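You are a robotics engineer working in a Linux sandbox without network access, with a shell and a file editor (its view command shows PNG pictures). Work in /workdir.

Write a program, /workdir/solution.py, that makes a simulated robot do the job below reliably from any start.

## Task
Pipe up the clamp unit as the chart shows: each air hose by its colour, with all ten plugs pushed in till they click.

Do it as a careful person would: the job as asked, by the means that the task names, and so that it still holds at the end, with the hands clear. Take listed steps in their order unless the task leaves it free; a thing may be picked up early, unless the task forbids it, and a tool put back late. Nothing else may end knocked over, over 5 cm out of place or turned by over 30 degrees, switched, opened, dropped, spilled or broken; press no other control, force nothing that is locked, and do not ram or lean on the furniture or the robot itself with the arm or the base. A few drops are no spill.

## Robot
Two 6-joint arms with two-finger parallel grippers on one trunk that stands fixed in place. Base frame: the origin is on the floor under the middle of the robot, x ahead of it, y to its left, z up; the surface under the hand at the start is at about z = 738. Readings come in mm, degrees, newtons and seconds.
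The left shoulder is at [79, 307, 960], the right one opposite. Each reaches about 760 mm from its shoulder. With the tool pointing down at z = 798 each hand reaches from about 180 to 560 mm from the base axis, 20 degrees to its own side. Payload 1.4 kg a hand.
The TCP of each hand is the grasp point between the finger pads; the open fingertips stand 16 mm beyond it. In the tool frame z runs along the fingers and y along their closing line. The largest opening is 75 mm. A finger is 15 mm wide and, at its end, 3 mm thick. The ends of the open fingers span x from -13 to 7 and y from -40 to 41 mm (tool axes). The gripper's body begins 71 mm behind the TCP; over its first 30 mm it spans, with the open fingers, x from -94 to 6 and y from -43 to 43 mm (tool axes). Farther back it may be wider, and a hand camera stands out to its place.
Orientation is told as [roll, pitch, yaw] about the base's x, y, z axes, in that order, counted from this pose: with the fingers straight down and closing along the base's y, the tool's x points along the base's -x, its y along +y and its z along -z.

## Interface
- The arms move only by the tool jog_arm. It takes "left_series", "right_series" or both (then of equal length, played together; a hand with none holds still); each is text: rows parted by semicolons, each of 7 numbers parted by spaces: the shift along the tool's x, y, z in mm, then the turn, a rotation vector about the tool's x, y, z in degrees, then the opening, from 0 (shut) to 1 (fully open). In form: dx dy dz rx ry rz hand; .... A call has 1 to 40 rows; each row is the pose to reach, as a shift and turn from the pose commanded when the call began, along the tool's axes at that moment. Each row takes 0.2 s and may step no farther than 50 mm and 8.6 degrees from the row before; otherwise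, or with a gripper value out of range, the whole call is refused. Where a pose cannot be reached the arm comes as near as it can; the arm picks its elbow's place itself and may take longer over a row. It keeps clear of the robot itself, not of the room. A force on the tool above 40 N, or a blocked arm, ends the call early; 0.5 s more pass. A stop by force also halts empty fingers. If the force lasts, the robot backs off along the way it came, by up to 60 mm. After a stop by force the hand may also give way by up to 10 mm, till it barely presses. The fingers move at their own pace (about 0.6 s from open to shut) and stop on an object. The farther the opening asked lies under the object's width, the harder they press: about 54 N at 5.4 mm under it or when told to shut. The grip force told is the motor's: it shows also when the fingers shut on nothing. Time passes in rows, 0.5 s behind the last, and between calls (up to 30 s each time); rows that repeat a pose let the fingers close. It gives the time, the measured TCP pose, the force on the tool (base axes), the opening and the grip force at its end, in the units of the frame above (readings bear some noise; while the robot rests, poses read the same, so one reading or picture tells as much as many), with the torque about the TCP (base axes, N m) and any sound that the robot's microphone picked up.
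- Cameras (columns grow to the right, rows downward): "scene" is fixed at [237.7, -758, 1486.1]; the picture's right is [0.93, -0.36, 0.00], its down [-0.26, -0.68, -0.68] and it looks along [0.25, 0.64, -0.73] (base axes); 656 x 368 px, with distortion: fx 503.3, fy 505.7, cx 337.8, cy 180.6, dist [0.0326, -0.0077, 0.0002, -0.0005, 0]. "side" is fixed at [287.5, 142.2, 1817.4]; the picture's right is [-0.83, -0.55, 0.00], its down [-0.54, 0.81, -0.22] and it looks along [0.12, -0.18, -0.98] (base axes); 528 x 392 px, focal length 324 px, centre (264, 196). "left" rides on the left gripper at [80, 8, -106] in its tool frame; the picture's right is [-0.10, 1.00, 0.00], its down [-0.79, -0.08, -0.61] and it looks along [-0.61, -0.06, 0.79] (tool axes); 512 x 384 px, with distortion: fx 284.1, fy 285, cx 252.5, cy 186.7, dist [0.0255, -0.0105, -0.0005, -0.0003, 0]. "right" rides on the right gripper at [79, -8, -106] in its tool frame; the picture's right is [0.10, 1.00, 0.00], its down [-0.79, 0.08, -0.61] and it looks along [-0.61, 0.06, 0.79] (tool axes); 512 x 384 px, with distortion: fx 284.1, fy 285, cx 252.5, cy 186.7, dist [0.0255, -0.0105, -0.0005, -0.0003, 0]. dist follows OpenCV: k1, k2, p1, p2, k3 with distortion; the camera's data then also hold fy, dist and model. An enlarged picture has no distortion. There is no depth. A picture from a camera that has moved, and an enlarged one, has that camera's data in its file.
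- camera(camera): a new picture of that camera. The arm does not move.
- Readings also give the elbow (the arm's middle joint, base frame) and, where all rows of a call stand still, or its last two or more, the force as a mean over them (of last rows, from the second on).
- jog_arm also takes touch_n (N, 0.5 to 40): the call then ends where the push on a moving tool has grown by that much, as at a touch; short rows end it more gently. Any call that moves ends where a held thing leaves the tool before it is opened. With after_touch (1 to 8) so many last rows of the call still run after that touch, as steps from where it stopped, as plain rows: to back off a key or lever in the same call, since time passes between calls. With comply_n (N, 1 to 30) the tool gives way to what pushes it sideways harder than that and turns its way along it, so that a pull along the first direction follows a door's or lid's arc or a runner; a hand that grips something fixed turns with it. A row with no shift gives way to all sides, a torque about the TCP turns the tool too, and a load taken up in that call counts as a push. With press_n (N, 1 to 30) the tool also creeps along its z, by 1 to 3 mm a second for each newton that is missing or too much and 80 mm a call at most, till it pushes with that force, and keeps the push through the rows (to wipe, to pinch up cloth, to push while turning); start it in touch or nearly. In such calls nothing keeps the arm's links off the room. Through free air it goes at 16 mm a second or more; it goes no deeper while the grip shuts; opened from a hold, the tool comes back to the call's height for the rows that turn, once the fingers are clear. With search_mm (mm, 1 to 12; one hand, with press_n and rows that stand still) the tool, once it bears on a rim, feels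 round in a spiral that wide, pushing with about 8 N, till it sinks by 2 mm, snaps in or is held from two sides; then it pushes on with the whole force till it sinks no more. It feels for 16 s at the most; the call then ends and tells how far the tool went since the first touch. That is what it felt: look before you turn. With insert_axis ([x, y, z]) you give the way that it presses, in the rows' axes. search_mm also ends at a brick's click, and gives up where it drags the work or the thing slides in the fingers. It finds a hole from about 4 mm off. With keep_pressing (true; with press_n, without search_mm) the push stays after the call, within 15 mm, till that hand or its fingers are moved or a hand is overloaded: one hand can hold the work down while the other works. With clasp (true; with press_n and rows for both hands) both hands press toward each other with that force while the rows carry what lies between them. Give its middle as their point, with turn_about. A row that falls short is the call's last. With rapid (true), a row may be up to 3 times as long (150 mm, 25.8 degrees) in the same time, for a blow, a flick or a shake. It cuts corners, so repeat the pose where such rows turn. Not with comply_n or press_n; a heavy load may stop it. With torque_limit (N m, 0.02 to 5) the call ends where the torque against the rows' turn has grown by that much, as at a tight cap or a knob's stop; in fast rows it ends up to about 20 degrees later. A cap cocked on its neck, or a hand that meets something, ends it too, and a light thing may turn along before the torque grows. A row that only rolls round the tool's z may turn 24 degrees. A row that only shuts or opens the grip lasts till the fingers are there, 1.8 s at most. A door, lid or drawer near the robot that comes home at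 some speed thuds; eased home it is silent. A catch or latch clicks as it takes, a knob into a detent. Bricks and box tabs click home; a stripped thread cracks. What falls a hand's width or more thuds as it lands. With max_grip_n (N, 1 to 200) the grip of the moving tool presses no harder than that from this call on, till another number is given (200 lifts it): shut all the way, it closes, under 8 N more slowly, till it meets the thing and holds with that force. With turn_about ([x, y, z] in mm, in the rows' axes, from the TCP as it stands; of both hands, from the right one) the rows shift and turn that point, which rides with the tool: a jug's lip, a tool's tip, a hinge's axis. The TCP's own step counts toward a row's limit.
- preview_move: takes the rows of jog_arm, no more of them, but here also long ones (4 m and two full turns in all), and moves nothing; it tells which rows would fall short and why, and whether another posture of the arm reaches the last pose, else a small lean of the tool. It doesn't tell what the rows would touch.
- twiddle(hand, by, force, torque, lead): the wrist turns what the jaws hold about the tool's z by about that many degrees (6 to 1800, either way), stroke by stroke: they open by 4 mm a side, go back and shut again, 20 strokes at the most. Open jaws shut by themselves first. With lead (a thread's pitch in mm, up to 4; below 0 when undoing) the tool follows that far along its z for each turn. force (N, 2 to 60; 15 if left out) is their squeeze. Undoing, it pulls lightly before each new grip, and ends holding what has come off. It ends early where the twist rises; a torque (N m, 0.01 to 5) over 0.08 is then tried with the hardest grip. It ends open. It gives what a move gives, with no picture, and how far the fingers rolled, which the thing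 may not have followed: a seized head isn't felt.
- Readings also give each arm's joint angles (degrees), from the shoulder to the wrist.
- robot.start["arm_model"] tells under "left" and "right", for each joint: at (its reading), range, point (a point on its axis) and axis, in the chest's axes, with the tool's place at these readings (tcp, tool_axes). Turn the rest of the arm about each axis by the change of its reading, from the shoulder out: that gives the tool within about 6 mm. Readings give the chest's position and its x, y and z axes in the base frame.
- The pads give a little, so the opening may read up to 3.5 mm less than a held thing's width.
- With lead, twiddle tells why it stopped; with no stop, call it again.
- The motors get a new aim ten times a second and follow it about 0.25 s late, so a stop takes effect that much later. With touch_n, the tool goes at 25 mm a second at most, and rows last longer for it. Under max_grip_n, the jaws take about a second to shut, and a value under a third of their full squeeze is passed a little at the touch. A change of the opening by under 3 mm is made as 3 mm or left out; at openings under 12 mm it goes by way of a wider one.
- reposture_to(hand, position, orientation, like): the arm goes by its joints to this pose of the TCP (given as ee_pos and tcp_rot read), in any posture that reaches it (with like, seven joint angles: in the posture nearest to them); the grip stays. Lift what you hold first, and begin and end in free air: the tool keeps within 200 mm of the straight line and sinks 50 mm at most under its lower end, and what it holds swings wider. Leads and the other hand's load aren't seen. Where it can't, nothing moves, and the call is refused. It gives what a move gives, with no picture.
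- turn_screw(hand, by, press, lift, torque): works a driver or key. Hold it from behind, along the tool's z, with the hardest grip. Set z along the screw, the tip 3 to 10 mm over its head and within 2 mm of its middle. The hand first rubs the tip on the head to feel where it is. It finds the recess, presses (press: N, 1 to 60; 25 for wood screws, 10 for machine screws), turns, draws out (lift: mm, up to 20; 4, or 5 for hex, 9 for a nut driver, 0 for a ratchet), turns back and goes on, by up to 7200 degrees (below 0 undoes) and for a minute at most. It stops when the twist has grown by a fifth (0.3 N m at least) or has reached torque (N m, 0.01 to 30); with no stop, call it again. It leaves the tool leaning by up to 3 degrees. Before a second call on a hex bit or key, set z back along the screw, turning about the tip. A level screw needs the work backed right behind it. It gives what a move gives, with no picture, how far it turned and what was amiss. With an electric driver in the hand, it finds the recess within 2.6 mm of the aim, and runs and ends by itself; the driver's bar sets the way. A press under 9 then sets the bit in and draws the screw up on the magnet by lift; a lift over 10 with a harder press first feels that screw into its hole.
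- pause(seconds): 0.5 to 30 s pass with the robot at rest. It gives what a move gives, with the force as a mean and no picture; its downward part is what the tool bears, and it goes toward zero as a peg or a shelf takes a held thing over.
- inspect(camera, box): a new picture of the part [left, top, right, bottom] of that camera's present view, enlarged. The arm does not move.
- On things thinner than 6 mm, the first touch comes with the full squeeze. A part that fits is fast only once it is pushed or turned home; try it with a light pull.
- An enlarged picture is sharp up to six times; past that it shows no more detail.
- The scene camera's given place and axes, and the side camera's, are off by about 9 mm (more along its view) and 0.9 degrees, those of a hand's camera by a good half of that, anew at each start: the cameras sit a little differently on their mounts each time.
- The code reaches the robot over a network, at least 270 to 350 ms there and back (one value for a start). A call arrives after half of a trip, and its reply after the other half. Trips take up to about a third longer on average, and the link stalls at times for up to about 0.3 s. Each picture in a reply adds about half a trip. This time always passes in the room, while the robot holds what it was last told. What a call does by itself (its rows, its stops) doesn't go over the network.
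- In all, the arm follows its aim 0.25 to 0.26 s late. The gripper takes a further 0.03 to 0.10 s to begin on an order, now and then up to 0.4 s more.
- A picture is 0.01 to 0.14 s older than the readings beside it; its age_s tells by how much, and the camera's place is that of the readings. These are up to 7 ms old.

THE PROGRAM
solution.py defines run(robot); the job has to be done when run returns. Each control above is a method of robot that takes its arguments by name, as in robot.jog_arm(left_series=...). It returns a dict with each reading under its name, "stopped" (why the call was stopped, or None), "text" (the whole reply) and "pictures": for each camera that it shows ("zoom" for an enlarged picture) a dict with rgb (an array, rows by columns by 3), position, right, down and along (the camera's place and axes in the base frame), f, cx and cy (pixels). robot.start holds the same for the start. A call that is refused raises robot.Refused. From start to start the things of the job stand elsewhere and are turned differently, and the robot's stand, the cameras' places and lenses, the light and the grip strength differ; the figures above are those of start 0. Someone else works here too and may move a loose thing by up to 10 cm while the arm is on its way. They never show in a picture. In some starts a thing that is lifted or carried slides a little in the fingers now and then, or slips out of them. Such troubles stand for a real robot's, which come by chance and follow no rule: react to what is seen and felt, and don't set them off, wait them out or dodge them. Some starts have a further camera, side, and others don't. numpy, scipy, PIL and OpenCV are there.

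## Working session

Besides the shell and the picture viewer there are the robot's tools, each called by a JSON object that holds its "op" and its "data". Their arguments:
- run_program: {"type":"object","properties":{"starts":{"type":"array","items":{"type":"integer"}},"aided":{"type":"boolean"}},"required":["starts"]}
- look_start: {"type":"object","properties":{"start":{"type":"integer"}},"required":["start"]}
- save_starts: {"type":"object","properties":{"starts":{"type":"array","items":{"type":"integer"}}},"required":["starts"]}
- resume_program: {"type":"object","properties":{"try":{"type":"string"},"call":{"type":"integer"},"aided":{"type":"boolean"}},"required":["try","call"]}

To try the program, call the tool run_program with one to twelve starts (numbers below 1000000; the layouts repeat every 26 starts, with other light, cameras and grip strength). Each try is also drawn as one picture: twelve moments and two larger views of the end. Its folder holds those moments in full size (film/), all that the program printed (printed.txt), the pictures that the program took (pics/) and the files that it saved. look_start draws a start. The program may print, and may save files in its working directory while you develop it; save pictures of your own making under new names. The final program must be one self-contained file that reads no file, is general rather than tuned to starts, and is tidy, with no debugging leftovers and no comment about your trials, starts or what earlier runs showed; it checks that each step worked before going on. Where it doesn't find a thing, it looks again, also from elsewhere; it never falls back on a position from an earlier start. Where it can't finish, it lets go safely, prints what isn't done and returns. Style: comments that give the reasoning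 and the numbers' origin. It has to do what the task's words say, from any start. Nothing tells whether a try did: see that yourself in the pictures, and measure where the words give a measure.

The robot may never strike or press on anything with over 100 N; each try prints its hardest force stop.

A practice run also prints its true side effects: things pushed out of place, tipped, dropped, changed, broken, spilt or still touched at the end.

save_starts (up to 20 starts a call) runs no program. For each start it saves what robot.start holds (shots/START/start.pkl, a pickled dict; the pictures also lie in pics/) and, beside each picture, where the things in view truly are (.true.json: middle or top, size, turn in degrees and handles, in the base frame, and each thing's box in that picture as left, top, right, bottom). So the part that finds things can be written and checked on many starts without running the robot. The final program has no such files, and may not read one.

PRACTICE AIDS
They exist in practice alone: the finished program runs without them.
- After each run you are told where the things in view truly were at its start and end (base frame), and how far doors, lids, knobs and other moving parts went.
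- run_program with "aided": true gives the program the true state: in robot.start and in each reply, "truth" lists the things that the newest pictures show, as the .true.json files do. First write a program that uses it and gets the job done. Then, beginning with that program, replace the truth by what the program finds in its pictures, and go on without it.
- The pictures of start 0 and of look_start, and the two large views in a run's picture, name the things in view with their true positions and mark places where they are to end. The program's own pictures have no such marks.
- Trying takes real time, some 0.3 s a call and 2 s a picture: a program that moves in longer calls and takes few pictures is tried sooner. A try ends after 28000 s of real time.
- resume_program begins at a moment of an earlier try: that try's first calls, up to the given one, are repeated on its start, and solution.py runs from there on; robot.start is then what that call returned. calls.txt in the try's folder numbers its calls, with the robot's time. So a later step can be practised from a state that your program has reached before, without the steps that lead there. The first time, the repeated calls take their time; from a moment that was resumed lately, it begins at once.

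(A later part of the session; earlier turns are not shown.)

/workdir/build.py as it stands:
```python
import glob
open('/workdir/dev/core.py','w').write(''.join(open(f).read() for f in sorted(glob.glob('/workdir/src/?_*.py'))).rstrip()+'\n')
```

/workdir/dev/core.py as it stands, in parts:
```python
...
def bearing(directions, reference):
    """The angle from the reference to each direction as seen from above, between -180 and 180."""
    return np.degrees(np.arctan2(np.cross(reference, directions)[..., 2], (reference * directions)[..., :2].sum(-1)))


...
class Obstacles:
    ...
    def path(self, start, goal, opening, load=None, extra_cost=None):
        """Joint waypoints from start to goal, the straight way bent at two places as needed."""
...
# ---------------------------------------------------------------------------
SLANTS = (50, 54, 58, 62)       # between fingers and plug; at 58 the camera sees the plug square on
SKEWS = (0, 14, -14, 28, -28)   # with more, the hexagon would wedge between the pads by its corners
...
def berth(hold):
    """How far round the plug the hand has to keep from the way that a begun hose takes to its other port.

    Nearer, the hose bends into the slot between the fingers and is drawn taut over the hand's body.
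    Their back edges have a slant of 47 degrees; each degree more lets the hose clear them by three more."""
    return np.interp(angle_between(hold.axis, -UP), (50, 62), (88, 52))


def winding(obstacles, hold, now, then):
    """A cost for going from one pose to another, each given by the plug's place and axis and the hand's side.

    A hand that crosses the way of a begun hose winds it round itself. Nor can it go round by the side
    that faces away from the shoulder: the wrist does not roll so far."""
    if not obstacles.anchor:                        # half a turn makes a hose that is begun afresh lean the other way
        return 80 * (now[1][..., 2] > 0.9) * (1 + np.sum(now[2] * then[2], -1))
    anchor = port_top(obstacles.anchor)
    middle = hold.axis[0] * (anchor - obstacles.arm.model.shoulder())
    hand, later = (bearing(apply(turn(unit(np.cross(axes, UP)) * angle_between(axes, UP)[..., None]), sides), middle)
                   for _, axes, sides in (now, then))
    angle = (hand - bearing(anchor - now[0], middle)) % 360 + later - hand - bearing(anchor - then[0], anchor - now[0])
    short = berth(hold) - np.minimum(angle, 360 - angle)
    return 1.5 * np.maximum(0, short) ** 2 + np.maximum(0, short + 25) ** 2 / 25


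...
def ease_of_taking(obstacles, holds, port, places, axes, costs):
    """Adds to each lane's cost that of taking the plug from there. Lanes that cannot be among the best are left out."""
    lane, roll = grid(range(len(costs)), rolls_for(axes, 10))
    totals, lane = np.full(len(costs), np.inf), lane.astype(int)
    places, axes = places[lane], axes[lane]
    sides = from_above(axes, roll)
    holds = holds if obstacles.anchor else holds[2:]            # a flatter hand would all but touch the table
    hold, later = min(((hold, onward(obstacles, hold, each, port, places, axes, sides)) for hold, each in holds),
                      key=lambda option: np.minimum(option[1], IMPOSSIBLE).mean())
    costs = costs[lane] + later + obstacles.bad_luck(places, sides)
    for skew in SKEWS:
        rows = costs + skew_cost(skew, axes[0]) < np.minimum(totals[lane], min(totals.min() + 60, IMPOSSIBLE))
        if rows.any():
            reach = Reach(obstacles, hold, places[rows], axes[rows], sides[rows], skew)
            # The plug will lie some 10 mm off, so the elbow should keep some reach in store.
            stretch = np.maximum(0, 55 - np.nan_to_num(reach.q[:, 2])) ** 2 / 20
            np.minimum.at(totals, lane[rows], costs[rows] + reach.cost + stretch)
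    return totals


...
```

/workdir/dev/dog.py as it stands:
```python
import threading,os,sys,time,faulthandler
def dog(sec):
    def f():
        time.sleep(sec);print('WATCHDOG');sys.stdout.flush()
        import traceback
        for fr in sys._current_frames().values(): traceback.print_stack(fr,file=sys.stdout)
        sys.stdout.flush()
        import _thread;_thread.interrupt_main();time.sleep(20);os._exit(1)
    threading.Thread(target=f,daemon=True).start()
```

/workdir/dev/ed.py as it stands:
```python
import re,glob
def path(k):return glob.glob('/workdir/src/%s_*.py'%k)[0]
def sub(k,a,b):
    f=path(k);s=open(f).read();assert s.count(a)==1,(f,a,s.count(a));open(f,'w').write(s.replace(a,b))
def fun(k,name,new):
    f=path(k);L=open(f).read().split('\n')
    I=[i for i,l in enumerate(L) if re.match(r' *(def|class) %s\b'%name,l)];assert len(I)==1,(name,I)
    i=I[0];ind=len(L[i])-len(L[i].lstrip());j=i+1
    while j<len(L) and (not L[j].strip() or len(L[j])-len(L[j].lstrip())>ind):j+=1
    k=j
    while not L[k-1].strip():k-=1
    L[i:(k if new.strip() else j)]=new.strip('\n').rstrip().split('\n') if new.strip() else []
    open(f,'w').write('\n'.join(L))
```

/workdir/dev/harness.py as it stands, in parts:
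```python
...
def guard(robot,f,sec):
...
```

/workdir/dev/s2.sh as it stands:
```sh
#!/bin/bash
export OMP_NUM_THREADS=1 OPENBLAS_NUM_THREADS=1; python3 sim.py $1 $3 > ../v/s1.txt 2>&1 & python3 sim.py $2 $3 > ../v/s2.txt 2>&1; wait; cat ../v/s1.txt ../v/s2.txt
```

```bash
cd /workdir; cat src/e_*.py; cat dev/harness.py; cat dev/sim.py
```

```text
# ---------------------------------------------------------------------------
# An arm: its calibration and its motion.
# ---------------------------------------------------------------------------
class Trouble(Exception):
    """A step did not work out; the caller looks again and tries another way."""


class Caught(Trouble):
    """The hand is held fast or has run into something: it had better let go than try again."""


class Calibration:
    """Ties an arm's joint readings and its camera to the unit's frame.

    The spreads and the droop below come from one common fit to many such calibrations."""

    # What is fitted, each with its spread: the unit's place and turn, the joints' zeros,
    # and the camera's shift and turn on its mount.
    SPREAD = np.r_[300, 300, 15, 0.3, 0.25, 60, 0.01, 0.2, 0.25, 2.2, 1.4, 1.8, 4.5, 4.5, 4.5, 0.3, 0.4, 0.1]
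    MIDDLE, LEAN = np.array([350.0, 0, 738]), turn([0, 1, 0])      # the table, as the readings have it
    DROOP_PER_TORQUE = np.array([0, 0.035, 0.025, 0.05, 0.25, 0])
    SLACK = np.array([0, 0.32, 0.06, 0.29, 0.08, 0])               # taken up by the arm's weight
    PLAY = np.array([0.19, 0.09, 0.12, 0.28, 0.3, 0.21])           # left to chance at each stop

    def __init__(self, sign, camera_place, camera_axes):
        self.sign, self.nominal = sign, (camera_place, camera_axes)
        self.sightings = []
        self.use(np.zeros(len(self.SPREAD)))

    def use(self, x):
        self.x = x
        self.origin, self.axes = self.MIDDLE + x[:3], self.LEAN @ turn([*x[3:5], 0]) @ turn(x[5] * UP)
        self.camera_place = self.nominal[0] + x[12:15]
        self.camera_axes = turn(x[15:18]) @ self.nominal[1]

    def place_unit(self, in_base, in_unit):
        """Set the unit's place roughly from one view that is posed in both frames."""
        axes = in_base.R @ in_unit.R.T
        sight = axes @ -in_unit.p
        origin = in_base.p + sight * (self.MIDDLE[2] - in_base.p[2]) / sight[2]
        self.use(np.r_[origin - self.MIDDLE, 0, 0, np.degrees(np.arctan2(axes[1, 0], axes[0, 0])), self.x[6:]])

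    def joint_error(self, q):
        torque = gravity_torque(self.sign, q)
        return self.x[6:12] + self.DROOP_PER_TORQUE * torque + self.SLACK * np.tanh(torque / 0.2)

    def to_unit(self, points):
        return (points - self.origin) @ self.axes

    def shoulder(self):
        return self.to_unit(BASE_AXIS * [1, self.sign, 1])

    def tool(self, q):
        p, R, _, _ = forward(self.sign, q + self.joint_error(q))
        return self.to_unit(p), self.axes.T @ R

    def camera(self, q):
        p, R = self.tool(q)
        return p + R @ self.camera_place, R @ self.camera_axes

    def joints(self, p, R):
        """The readings at which the tool truly has this pose."""
        q = inverse(self.sign, p @ self.axes.T + self.origin, self.axes @ R)
        return q - self.joint_error(q - self.x[6:12])

    def add(self, q, view, points, pixels):
        """Take in that these points of the unit were seen at these pixels, and fit anew."""
        # A mark is found to 0.15 pixels; the play of the joints moves all marks of a view together.
        nudged = np.array([view.moved(*self.camera(q + nudge)).project(points).ravel()
                           for nudge in [np.zeros(6), *np.diag(self.PLAY)]])
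        play = nudged[1:] - nudged[0]
        weight = np.linalg.inv(np.linalg.cholesky(0.15 ** 2 * np.eye(pixels.size) + play.T @ play))
        self.sightings.append((q, view, points, pixels, weight))
        self.fit()
        errors = [norm(miss).mean() for miss in self.misses()]
        if len(errors) > 4 and max(errors) > 8:     # play accounts for 4 pixels at most: the marks were mixed up
            del self.sightings[int(np.argmax(errors))]
            self.fit()

    def misses(self):
        cameras = self.camera(np.array([sighting[0] for sighting in self.sightings]))
        return [view.moved(p, R).project(marks) - seen
                for (_, view, marks, seen, _), p, R in zip(self.sightings, *cameras)]

    def fit(self):
        def residual(x):
            self.use(x)
            weighted = [sighting[-1] @ miss.ravel() for sighting, miss in zip(self.sightings, self.misses())]
            return np.concatenate([*weighted, x / self.SPREAD])

        x = least_squares(residual, self.x, x_scale=self.SPREAD, max_nfev=10).x
        self.use(least_squares(residual, x, x_scale=self.SPREAD, loss="soft_l1", f_scale=2.5, max_nfev=15).x)


# Measured on the arms: a joint's torque in N m for each degree that the command leads it, the
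# leads at which friction lets it turn backwards and forwards, and how exactly it then stops.
STIFFNESS = np.radians([80, 80, 80, 10, 10, 10])
LEADS = np.array([[-0.3, -1.65, -1.1, -0.95, -0.8, -0.7], [0.3, 1.2, 0.65, 1.05, 0.95, 0.7]])
SCATTER = np.array([0.1, 0.2, 0.25, 0.2, 0.15, 0.15])
RUN_UP = 0.8                                        # a joint that breaks loose jumps by about half of this
FULL_OPENING = 75.0


class Arm:
    """Drives one arm by joint angles and keeps track of the pose last commanded."""

    def __init__(self, robot, side, sounds):
        self.robot, self.side, self.sounds = robot, side, sounds
        self.sign = 1 if side == "right" else -1
        self.read(robot.start)
        self.camera = Camera(robot, side)
        p, R = forward(self.sign, self.q)[:2]
        self.model = Calibration(self.sign, (self.camera.p - p) @ R, R.T @ self.camera.R)
        self.opening = min(self.width, FULL_OPENING)
        self.leads = LEADS.copy()
        self.resync()

    def read(self, reply):
        # The third joint angle is a dummy. The others are rounded, which the TCP's place makes up for.
        told = np.delete(np.array(reply[self.side + "_joint angles"], float), 2)
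        rest = reply[self.side + "_ee_pos"] - forward(self.sign, told)[0]
        self.q = told + np.degrees(rest @ np.linalg.pinv(levers(self.sign, told, np.zeros(3)), 0.1))
        self.width = reply[self.side + "_grip_width"]
        self.force = np.array(reply[self.side + "_wrist_force"], float)
        self.sounds.update(sound for sound in ("snap", "pop") if sound in str(reply.get("heard")))

    def resync(self):
        """Rows count from the commanded pose, which is never told: so command the present one."""
        self.command = self.q.copy()
        p, R = forward(self.sign, self.command)[:2]
        angles = Rotation.from_matrix(R @ TOOL_DOWN).as_euler("xyz", degrees=True)
        try:
            self.read(self.robot.reposture_to(hand=self.side, position=p.tolist(), orientation=angles.tolist(),
                                              like=np.insert(self.command, 2, 0).tolist()))
        except self.robot.Refused:
            pass                                    # then the measured pose is the best guess

    def pose(self):
        return self.model.tool(self.q)

    def series(self, commands):
        p0, R0 = forward(self.sign, self.command)[:2]
        p, R = forward(self.sign, np.array(commands))[:2]
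        rows = np.c_[(p - p0) @ R0, turn_vector(R0.T @ R), np.full(len(p), self.opening / FULL_OPENING)]
        return {self.side + "_series": "; ".join(" ".join("%.3f" % value for value in row) for row in rows)}

    def play(self, commands, **options):
        """Send one row for each set of joint angles. False if the robot cut them short."""
        for first in range(0, len(commands), 40):
            part = commands[first:first + 40]
            try:
                reply = self.robot.jog_arm(**self.series(part), **options)
            except self.robot.Refused:
                return False
            self.read(reply)
            self.command = part[-1]
            if reply["stopped"] or "out of reach" in reply["text"]:
                self.resync()
                return False
        return True

    def spaced(self, waypoints, pace=1.0):
        """Rows through the waypoints, each within the 50 mm and 8.6 degrees that a row may take."""
        rows, last = [], self.command
        for q in waypoints:
            p, R = forward(self.sign, np.linspace(last, q, 11))[:2]
            steps = max(norm(np.diff(p, axis=0)).max() / 45,
                        norm(turn_vector(R[1:] @ R[:-1].transpose(0, 2, 1))).max() / 8)
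            rows += list(np.linspace(last, q, int(10 * steps / pace) + 2)[1:])
            last = q
        return rows

    def lead(self, way=0.0):
        """The leads that turn the joints this way (-1 or 1), or leave them to their friction (0)."""
        return self.leads.mean(0) + way * (self.leads[1] - self.leads[0]) / 2

    def move(self, waypoints, pace=1.0):
        """Go through joint waypoints, and wait three rows for the joints to come to rest."""
        commands, last = [], self.q
        for q in waypoints:
            lead = self.lead(0.9 * np.clip((q - last) / 0.3, -1, 1))
            commands += [last + 0.05 * (q - last) + lead, q + lead]
            last = q
        return self.play(self.spaced(commands, pace) + 3 * commands[-1:])

    def creep(self, turns, free=True):
        """Turn some joints by a little. One that has less than RUN_UP to go first backs off upwards."""
        downwards = np.where(levers(self.sign, self.q, np.zeros(3))[:, 2] > 1, -1, 1)
        short = (abs(turns) < RUN_UP) & (turns != 0)
        way = np.where(short, downwards, np.sign(turns))
        goal = self.q + turns
        start = np.where(short, goal - way * RUN_UP, self.q)
        back = 2 * [start + self.lead(-way * short)]
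        forth = list(np.linspace(start, goal, 4) + self.lead(way))
        if self.play(self.spaced(back + forth) + 3 * forth[-1:]) and free:
            self.leads += 0.4 * np.clip(goal - self.q, -0.5, 0.5) * [way < 0, way > 0]
            self.leads = np.clip(self.leads, LEADS - 0.6, LEADS + 0.6)

    def sweeps(self, point):
        """For a degree of each joint: the shift of this point of the tool, then its turn, in the unit's frame."""
        axes = forward(self.sign, self.q)[3]
        return np.c_[np.radians(levers(self.sign, self.q, point)) @ self.model.axes, axes @ self.model.axes]

    def steer(self, point, change, gauges):
        """Shift and turn the tool about a point of it, using those few joints that will leave the least error.

        Each row of gauges is a direction of change divided by the error that can be borne in it."""
        effect, wanted = self.sweeps(point) @ gauges.T, gauges @ change
        options = []
        for used in itertools.product((0, 1), repeat=6):
            part = effect * np.c_[list(used)]
            turns = np.linalg.solve(part @ part.T + 0.01 * np.eye(6), part @ wanted) * used
            error = np.sum((turns @ part - wanted) ** 2) + np.sum((SCATTER[:, None] * part) ** 2) + 0.01 * turns @ turns
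            options.append((error, turns))
        self.creep(min(options[1:], key=lambda option: option[0])[1])

    def grip(self, opening, lead=0.0, **options):
        self.opening = opening
        return self.play(self.spaced(5 * [self.q + lead + self.lead(np.clip(4 * lead, -1, 1))]), **options)

    def photo(self, target=None, span=None):
        self.camera.p, self.camera.R = self.model.camera(self.q)
        return self.camera.photo(target, span)


"""Wraps the robot: logs calls, pictures and truth for offline work."""
import pickle,time,traceback,sys,numpy as np,copy,cv2
import core
from core import *
from dog import dog
np.set_printoptions(precision=1,suppress=True,linewidth=200)
PH=[];CALLS=[];STATE={'t':0,'n':0,'truth':None,'tag':'','job':None}
LOG=open('trace.txt','w',buffering=1)
def log(*a):print('%3d %5.0f'%(STATE['n'],STATE['t']),*a,file=LOG)
def both(*a):log('##',*a)
core.print=both
class Wrap:
    def __init__(s,r):
        s.r=r;s.start=dict(r.start);s.Refused=r.Refused
        if STATE.get('noside'):s.start['pictures']={k:v for k,v in r.start['pictures'].items() if k!='side'}
    def __getattr__(s,n):
        f=getattr(s.r,n)
        def g(**k):
            if time.time()>STATE['end']:raise KeyboardInterrupt('time is up')
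            STATE['n']+=1
            try:o=f(**k)
            except s.r.Refused as e:both('  !REFUSED',n,str(e)[:200]);raise
            STATE['t']=o.get('time_s',STATE['t'])
            STATE['last']=o
            if o.get('pictures'):STATE['truth']=o.get('truth')
            x={a:b for a,b in o.items() if (a in('stopped','heard') or 'out of reach' in a) and b}
            if x:(log if x=={'heard':'snap'} else both)('  !call %d %s'%(STATE['n'],n),str(x)[:260])
            return o
        return g
def caller():
    f=sys._getframe(2);n=[]
    while f and len(n)<3:
        if f.f_code.co_filename.endswith('core.py') and f.f_code.co_name!='photo':n.append(f.f_code.co_name)
        f=f.f_back
    return '<'.join(n)
def hook(obj,name):
    def deco(g):
        f=getattr(obj,name)
        setattr(obj,name,lambda *a,**k:g(f,*a,**k))
    return deco
@hook(core.Camera,'photo')
def _(f,cam,*a,**k):
    v=f(cam,*a,**k);d=dict(view=View(None,v.f,v.centre,v.p,v.R),side=cam.name,truth=STATE['truth'],call=STATE['n'],t=STATE['t'],tag=STATE['tag'] or caller(),fits=[])
    for arm in STATE['job'].arms:
        if arm.side==cam.name:d.update(q=arm.q.copy(),cmd=arm.command.copy(),tool=arm.pose(),x=arm.model.x.copy(),width=arm.width,force=arm.force)
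    PH.append(d);return v
@hook(core.Job,'__init__')
def _(f,job,*a):STATE['job']=job;f(job,*a)
@hook(core,'fine_fit')
def _(f,view,plug,*a,**k):
    o=f(view,plug,*a,**k);PH[-1]['fits'].append(('plug',view.p,view.R,o.p.copy(),o.R.copy(),o.score,o.colour));return o
@hook(core,'find_port')
def _(f,view,e,*a):
    o=f(view,e,*a);PH[-1]['fits'].append(('port',view.p,view.R,o[0],np.eye(3),o[1],''));STATE['found']=o[1];return o
def tilt(p):return 'p%s tilt %.0f az %.0f s%.2f'%(p.p,angle_between(p.axis,UP),np.degrees(np.arctan2(-p.axis[1],-p.axis[0])),p.score)
@hook(core.Job,'check_hold')
def _(f,job,arm,*a):
    o=f(job,arm,*a);h=job.held;log('   hold #%d'%(len(PH)-1),(h.at(GRIP_HEIGHT)-GRIP_POINT)@frame_round(h.axis,-UP),'slant %.1f y %.1f s%.2f w%.1f'%(np.degrees(np.arctan2(-h.axis[0],-h.axis[2])),np.degrees(h.axis[1]),h.score,arm.width));return o
@hook(core.Job,'sight_port')
def _(f,job,arm,port,*a):
    o=f(job,arm,port,*a);p,R=arm.pose();w=job.held.out_of(p,R);m=o+w.at(TIP);B=frame_round(UP,R[:,2])
    log('   port',(m-port_top(port))@B,'f%.2f TIP'%STATE['found'],(w.at(TIP)-m)@B,'lean',np.degrees(w.axis@B)[:2],'F',arm.force@arm.model.axes@B);return o
@hook(core,'measure')
def _(f,view,*a,**k):
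    n=len(PH[-1]['fits']);o=f(view,*a,**k)
    if o:PH[-1]['fits'][n:]=[('plug',view.p,view.R,o.p.copy(),o.R.copy(),o.score,o.colour)]
    return o
@hook(core,'stands_high')
def _(f,view,plug):
    o=f(view,plug);x=max(PH[-1]['fits'],key=lambda x:x[5],default=None);x and log('   seat',plug.colour,o,[((x[3]-plug.p).round(1).tolist(),round(x[5],2))]);return o
@hook(core.Job,'go')
def _(f,job,arm,*a,**k):
    o=f(job,arm,*a,**k)
    if sys._getframe(2).f_code.co_name in('carry',):snap(job,'carry')
    return o
@hook(core.Job,'let_go')
def _(f,job,*a):
    snap(job,'letgo');return f(job,*a)
@hook(core.Job,'look_closely')
def _(f,job,arm,plug,*a):
    o=f(job,arm,plug,*a);log('   look #%d'%(len(PH)-1),tilt(plug),'in tool',(lambda h:(h.at(GRIP_HEIGHT)-GRIP_POINT)@frame_round(h.axis,-UP))(plug.into(*arm.pose())));return o
@hook(core.Arm,'play')
def _(f,arm,c,*a,**k):
    o=f(arm,c,*a,**k);CALLS.append(dict(n=STATE['n'],side=arm.side,cmd=np.array(c),q=arm.q.copy(),F=arm.force,tag=caller()))
    return o
@hook(core.Job,'press')
def _(f,job,arm,force,*a):
    o=f(job,arm,force,*a);w=job.held.out_of(*arm.pose());log('   press %.0f'%force,o,'F',arm.force,'tip z %.1f lean %.1f'%(w.at(TIP)[2]-PORT_TOP,angle_between(w.axis,UP)));return o
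@hook(core.Job,'take')
def _(f,job,*a):
    snap(job,'take');return f(job,*a)
@hook(core.Arm,'creep')
def _(f,arm,t,*a,**k):
    q=arm.q+t;o=f(arm,t,*a,**k);log('   creep',t,'err',arm.pose()[0]-arm.model.tool(q)[0]);return o
@hook(core.Arm,'move')
def _(f,arm,w,*a,**k):
    o=f(arm,w,*a,**k);log('   move',caller(),len(w),arm.side[0],arm.q.round(),arm.pose()[0].round(),'err',arm.pose()[0]-arm.model.tool(w[-1])[0]);return o
@hook(core.Job,'survey')
def _(f,job,cs,*a,**k):
    f(job,cs,*a,**k)
    for c in cs:log(' survey',c,[tilt(p) for p in job.loose[c]])
@hook(core.Job,'choose')
def _(f,job,*a):
    snap(job,'choose');STATE.setdefault('jobs',[]).append(freeze(job));o=f(job,*a);g=getattr(o,'grasp',o)
    hasattr(g,'q') and log(' choose cost %.0f/%.0f op %.0f'%(o.cost,g.cost,getattr(g,'opening',0)),getattr(g,'spot',''),g.q.reshape(-1,6)[:2][-1].round(),g.place.round(),getattr(g,'hold',None) and 'sl %.0f h %.0f'%(np.degrees(np.arctan2(-g.hold.axis[0],-g.hold.axis[2])),grip_height(g.hold)),{k:v for k,v in job.burdens.items() if v});return o
@hook(core.Job,'raise_hose')
def _(f,job,*a,**k):
    f(job,*a,**k);snap(job,'raised')
@hook(core.Job,'carry')
def _(f,job,arm,port,side,l):
    o=f(job,arm,port,side,l)
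    az=lambda v:np.degrees(np.arctan2(v[1],v[0]))
    log(' carried',port,'side %.0f'%az(side),l is not None and 'aim %.0f'%az(l));return o
@hook(core.Job,'lay_down')
def _(f,job,arm,q):
    log(' lay',tilt(job.held.out_of(*arm.model.tool(q))));return f(job,arm,q)
def snap(job,tag):
    if job.watchers and STATE.get('film',1):STATE['tag']='film '+tag;job.watchers[0].photo(np.array([110,0,60.]),480);STATE['tag']=''
def freeze(job):
    d={k:copy.deepcopy(v) for k,v in job.__dict__.items() if k not in('robot','arms','watchers','workers','setbacks')};d['setbacks']=[]
    d['n']=STATE['n'];d['armstate']=[(a.side,a.q.copy(),a in getattr(job,'workers',[])) for a in job.arms];return d
def guard(robot,f,sec):
    dog(sec+150);STATE['end']=time.time()+sec;t0=time.process_time();t1=time.time();keep={}
    try:f(Wrap(robot),keep)
    except BaseException:both(traceback.format_exc()[-900:] if time.time()<STATE['end'] else 'TIME UP');print(traceback.format_exc()[-80:].strip())
    job=STATE['job']
    for a in job.arms:
        keep[a.side]=a.model;a.model.sightings=[(s[0],None,*s[2:4]) for s in a.model.sightings]
    keep['jobs']=STATE.get('jobs',[])+[freeze(job)];keep['calls']=CALLS
    for p in PH:p['view'].rgb=None
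    pickle.dump((PH,keep),open('log.pkl','wb'))
    print('seated %d sim %.0f cpu %.0f real %.0f pics %d'%(len(job.seated),STATE['t'],time.process_time()-t0,time.time()-t1,len(PH)))

def revive(robot,run,call):
    ph,K=pickle.load(open('/workdir/runs/%s/log.pkl'%run,'rb'))
    STATE['n']=call;robot.start.setdefault('pictures',{});job=core.Job(robot)
    d=[j for j in K['jobs'] if j['n']<=call+1][-1]
    job.__dict__.update({k:v for k,v in d.items() if k not in('sounds','n','armstate')})
    for a in job.arms:
        a.model=K[a.side]
        if a.width<20:a.opening=0
    job.workers=[a for a,x in zip(job.arms,d['armstate']) if x[2]]
    for name in('scene','side'):
        v=[p['view'] for p in ph if p['side']==name and 'pose_watchers' not in p['tag']]
        if v:c=core.Camera(robot,name);c.p,c.R=v[-1].p,v[-1].R;job.watchers.append(c)
    return job
# planning-level dry run: sim.py start[,start..] [seed]
from util import *
import core,collections
B=pickle.load(open('boards.pkl','rb'));az=lambda v:np.degrees(np.arctan2(v[...,1],v[...,0]))
class A(Fake):
    def pose(s):return s.model.tool(s.q)
    def resync(s):pass
    def move(s,w,pace=1):
        j=s.job
        if j.held and j.anchor(j.held.colour):
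            q=np.vstack([np.linspace(a,b,25) for a,b in zip([s.q,*w],w)]);p,R=s.model.tool(q);P=p+R@j.held.p;X=R@j.held.axis;an=seated_plug(j.held.colour,j.anchor(j.held.colour))
            H=az(apply(turn(unit(np.cross(X,UP))*angle_between(X,UP)[:,None]),-R[:,:,2]));j.phi+=list(H-az(an.p-P));j.d+=list(norm(an.at(HOSE_END+30)-P-(HOSE_END+30)*X))
        s.q=np.array(w[-1]);s.width=17 if j.held else s.opening;return True
    def grip(s,o,*a,**k):s.opening=s.width=o
    sweeps=Arm.sweeps
class J(Job):
    def prepare(s):pass
    def check_seats(s):pass
    def look_closely(s,*a):pass
    def check_hold(s,*a):pass
    def push(s,*a):pass
    def survey(s,w):
        for c in CHART:
            for p in s.loose[c]:p.score=1
            if len(s.loose[c])==1 and not s.anchor(c) and not s.standing(c):
                p=s.loose[c][0];s.loose[c]=lying(c,p.p,p.p+SPAN*unit(p.axis*[1,1,0]))
            elif s.anchor(c) and s.loose[c] and not hasattr(s.loose[c][0],'ok'):
                f=port_top(s.anchor(c))*[1,1,0];w=heading(az(s.loose[c][0].p-f)+s.rng.normal()*s.spread);t=np.radians(45+s.rng.normal()*5)
                s.loose[c]=[Plug(c,f+(180+np.degrees(t))*w+21*UP,frame_round(np.cos(t)*UP-np.sin(t)*w,UP),1)];s.loose[c][0].ok=1;s.out.append('@%.0f'%az(w))
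            s.bend(c)
        s.burdens={c:[] for c in CHART}
    def take(s,g):g.arm.q=g.q;s.held=g.hold;g.arm.width=17;g.arm.opening=0
    def enter(s,arm,port,side):arm.move([arm.model.joints(*tool_for(s.held,seated_plug(s.held.colour,port).p,UP,side))]);s.out.append('s%.0f'%az(side))
    def fetch(s,r):
        Job.fetch(s,r);p=r.arm.model.tool(r.q)[0];d=(p[-2]-p[1])*[.8,.8,0];s.loose[r.colour]=lying(r.colour,*[x.p+d for x in s.loose[r.colour]])
    def step(s,o):
        s.phi=[];s.d=[];s.spread=15 if isinstance(o,Grasp) else 4
        s.out.append('| %s%s:%s %.0f'%(o.colour[:3],'>'+o.port[0]+o.port[1:][-1:] if isinstance(o,Grasp) else ' '+type(o).__name__,o.arm.side[0] if hasattr(o,'arm') else '',o.cost))
        try:Job.step(s,o)
        finally:
            if s.phi:
                ph=np.unwrap(s.phi,period=360);ph-=ph[0]//360*360
                if abs(ph-180).max()>110 or max(s.d)>212:s.out.append('!phi%.0f/d%.0f'%(abs(ph-180).max(),max(s.d)))
_lean=core.leaning
def lean(ob,held,spot,way,later):
    q=_lean(ob,held,spot,way,later);w=held.out_of(*ob.arm.model.tool(q));e=w.p+hanging_end(w.axis)-spot
    if norm(e)>45 or abs(az(way))>60:ob.arm.job.out.append('(aim%.0f miss%s lean%.0f/%.0f)'%(az(way),e.astype(int),az(w.axis),angle_between(w.axis,UP)))
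    return q
core.leaning=lean
def lying(c,a,b):
    a,b=np.r_[a[:2],FLAT_RADIUS],np.r_[b[:2],FLAT_RADIUS];u=unit(b-a);m=(a+b)/2
    return [Plug(c,m-k*u*SPAN/2,frame_round(k*u,UP),1) for k in(1,-1)]
def make(k,seed=0):
    if k>=1000:
        K=load('%03d_start%d'%(k//1000,k%1000))[1];f=thaw(K,0);H={c:[p.p for p in f.loose[c]] if len(f.loose[c])==2 else B[k%1000%26][1][c] for c in CHART};f.curves={}
    else:b,H=B[k];f=fakejob(*b)
    j=J.__new__(J);j.__dict__.update(f.__dict__);j.arms=j.workers=[A(a.side,a.model) for a in f.arms]
    for a in j.arms:a.job=j
    j.rng=np.random.default_rng(k+1000*seed);j.fixed=[];j.sounds=set();j.held=None;j.tries=collections.Counter();j.out=[];j.phi=[];j.d=[]
    j.loose={c:lying(c,*[np.minimum(p,[315,999,999]) for p in H[c]]) for c in CHART};return j
if __name__=='__main__':
  for k in map(int,sys.argv[1].split(',')):
    j=make(k,int(sys.argv[2]) if sys.argv[2:] else 0);t=time.time()
    core.print=lambda m:None if str(m).split()[0] in('taking','shifting','drawing','beginning') else j.out.append('<%s>'%str(m)[:26])
    cr=' '.join('%.0f'%j.crowding(c,frozenset()) for c in CHART);t1=time.time()
    j.work();print(k,'n=%d'%len(j.seated),'[%s] %.0f+%.0fs'%(cr,t1-t,time.time()-t1),' '.join(j.out)[:900],flush=True)
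```

```bash
cd /workdir/dev; cat > e.py <<'E'
from ed import *
sub('g','''    angle = (hand - bearing(anchor - now[0], middle)) % 360 + later - hand - bearing(anchor - then[0], anchor - now[0])
    short = berth(hold) - np.minimum(angle, 360 - angle)
    return 1.5 * np.maximum(0, short) ** 2 + np.maximum(0, short + 25) ** 2 / 25
''','''    swing = bearing(anchor - then[0], anchor - now[0])                  # near half a turn it might go either way round
    angle = (hand - bearing(anchor - now[0], middle)) % 360 + later - hand - swing
    short = berth(hold) - np.minimum(angle, 360 - angle)
    return 1.5 * np.maximum(0, short) ** 2 + np.maximum(0, short + 25) ** 2 / 25 + np.maximum(0, abs(swing) - 110) ** 2 / 10
''')
sub('g','SLANTS = (50, 54, 58, 62) ','SLANTS = (50, 52, 55, 58, 62) ')
sub('g','holds[2:]  ','holds[3:]  ')
E
python3 e.py; cd ..; python3 build.py; cd dev; time ./s2.sh 38323,38008,554 38320,37112,38407
```

```text
38323 n=10 [416 369 343 321 433] 58+56s | blu>1:l 71 s-164 @35 | blu>CA:l 4 s76 | red>2:r 4 s154 @-65 | red Shift:r 74 @-27 | red>CB:r 9 s-58 | yel>3:r 33 s132 @-25 | yel>FA:r 9 s-122 | gre>FB:r 13 (aim70 miss[0 0 2] lean76/42) (aim70 miss[0 1 0] lean83/41) s-146 @62 | gre>4:r 87 s-116 !phi127/d191 | bla>P:r 3 s146 @41 | bla>OT:l 33 s72
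38008 n=10 [1687 1575 1526 2851 1340] 55+71s | gre Shift:r 7 | gre>FB:r 74 s92 @-5 | gre Restart: 0 | gre>FB:r 53 (aim70 miss[0 0 0] lean71/41) (aim70 miss[ 0 -1  0] lean78/39) s-126 @59 | gre>4:l 41 s48 | yel>3:l 28 s64 @-38 | yel Shift:r 29 @53 | yel>FA:l 12 s68 !phi118/d192 | bla Shift:r 25 | bla>P:l 20 s76 @-47 | bla Shift:r 15 @-30 | bla>OT:l 12 s48 | red Shift:r 25 | red>2:l 20 (aim-50 miss[ 1 40 28] lean-58/36) s64 @-50 | red>CB:l 14 s50 | blu>1:l 4 s88 @-49 | blu>CA:r 13 s-38
554 n=10 [1084 940 905 963 823] 57+64s | gre Shift:r 7 | gre Shift:r 7 | gre>FB:r 173 (aim70 miss[0 0 1] lean71/42) (aim70 miss[0 0 0] lean77/42) s-122 @48 | gre>4:l 14 s48 | yel>3:l 64 s68 @-36 | yel Shift:r 35 @8 | yel>FA:l 14 s66 !phi116/d192 | bla Shift:r 15 | bla>P:l 13 s90 @-47 | bla Shift:r 11 @-32 | bla>OT:l 12 s50 | red Shift:r 19 | red>2:l 18 s68 @-44 | red>CB:l 12 s56 | blu>1:l 6 s96 @-8 | blu>CA:l 7 s70
38320 n=10 [1775 1402 1360 2853 1171] 54+64s | gre Shift:r 7 | gre>FB:r 118 s98 @-47 | gre Shift:r 446 !phi111/d194 @-18 | gre Restart: 0 | gre>FB:r 33 (aim70 miss[0 0 0] lean62/43) (aim70 miss[ 0  0 -1] lean81/41) s-126 @62 | gre>4:l 7 s46 | yel>3:l 28 s62 @-30 | yel Shift:r 29 @52 | yel>FA:l 11 s68 !phi118/d195 | bla Shift:r 23 | bla>P:l 9 s78 @-36 | bla>OT:l 13 s48 | red Shift:r 22 | red>2:l 9 s64 @-53 | red>CB:l 29 s52 | blu>1:l 4 s86 @-12 | blu>CA:l 7 s66
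37112 n=10 [1683 1568 1536 2849 1367] 57+72s | gre Shift:r 7 | gre>FB:r 69 s92 @-12 | gre Restart: 0 | gre>FB:r 40 (aim70 miss[0 0 1] lean71/42) (aim70 miss[-2 -1  0] lean74/40) s-126 @76 | gre Shift:l 234 @74 | gre>4:l 123 s48 | yel>3:l 28 s64 @-44 | yel Shift:r 29 @50 | yel>FA:l 11 s68 !phi118/d196 | bla Shift:r 29 | bla>P:l 20 s80 @-22 | bla>OT:l 12 s48 | red Shift:r 32 | red>2:l 20 (aim-50 miss[ 1 40 28] lean-58/36) s64 @-71 | red Shift:r 315 @11 | red>CB:l 5 s52 | blu>1:l 4 (aim-20 miss[ 0 44 10] lean-35/40) s86 @-46 | blu>CA:r 11 s-38
38407 n=10 [427 454 371 453 330] 56+75s | gre Rake:l 38 | gre Shift:l 74 | gre>4:l 59 (aim-100 miss[ 1  1 -2] lean-91/20) (aim-100 miss[  8  79 -89] lean-86/17) s48 @-91 | gre>FB:r 7 s-152 | yel>3:l 45 s176 @26 | yel>FA:l 18 s72 !phi122/d194 | blu Shift:l 7 | blu>1:l 4 s158 @53 | blu>CA:l 2 s54 | bla Shift:l 22 | bla>P:l 4 s170 @7 | bla>OT:l 5 s44 | red Shift:l 13 | red>2:l 4 s170 @76 | red Shift:l 12 @42 | red>CB:l 4 s42
real	6m18.452s
user	11m22.602s
sys	0m42.917s
```

```bash
cd /workdir; rm -rf v/src039; cp -r src v/src039; cat > solution.py <<'E'
import sys;sys.path.insert(0,'/workdir/dev')
import harness,core
harness.STATE['noside']=True
def run(robot):harness.guard(robot,lambda r,k:core.run(r),3600)
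E
df -h /workdir | tail -1
```

```text
/dev/vda        252G   12G   70G  15% /
```

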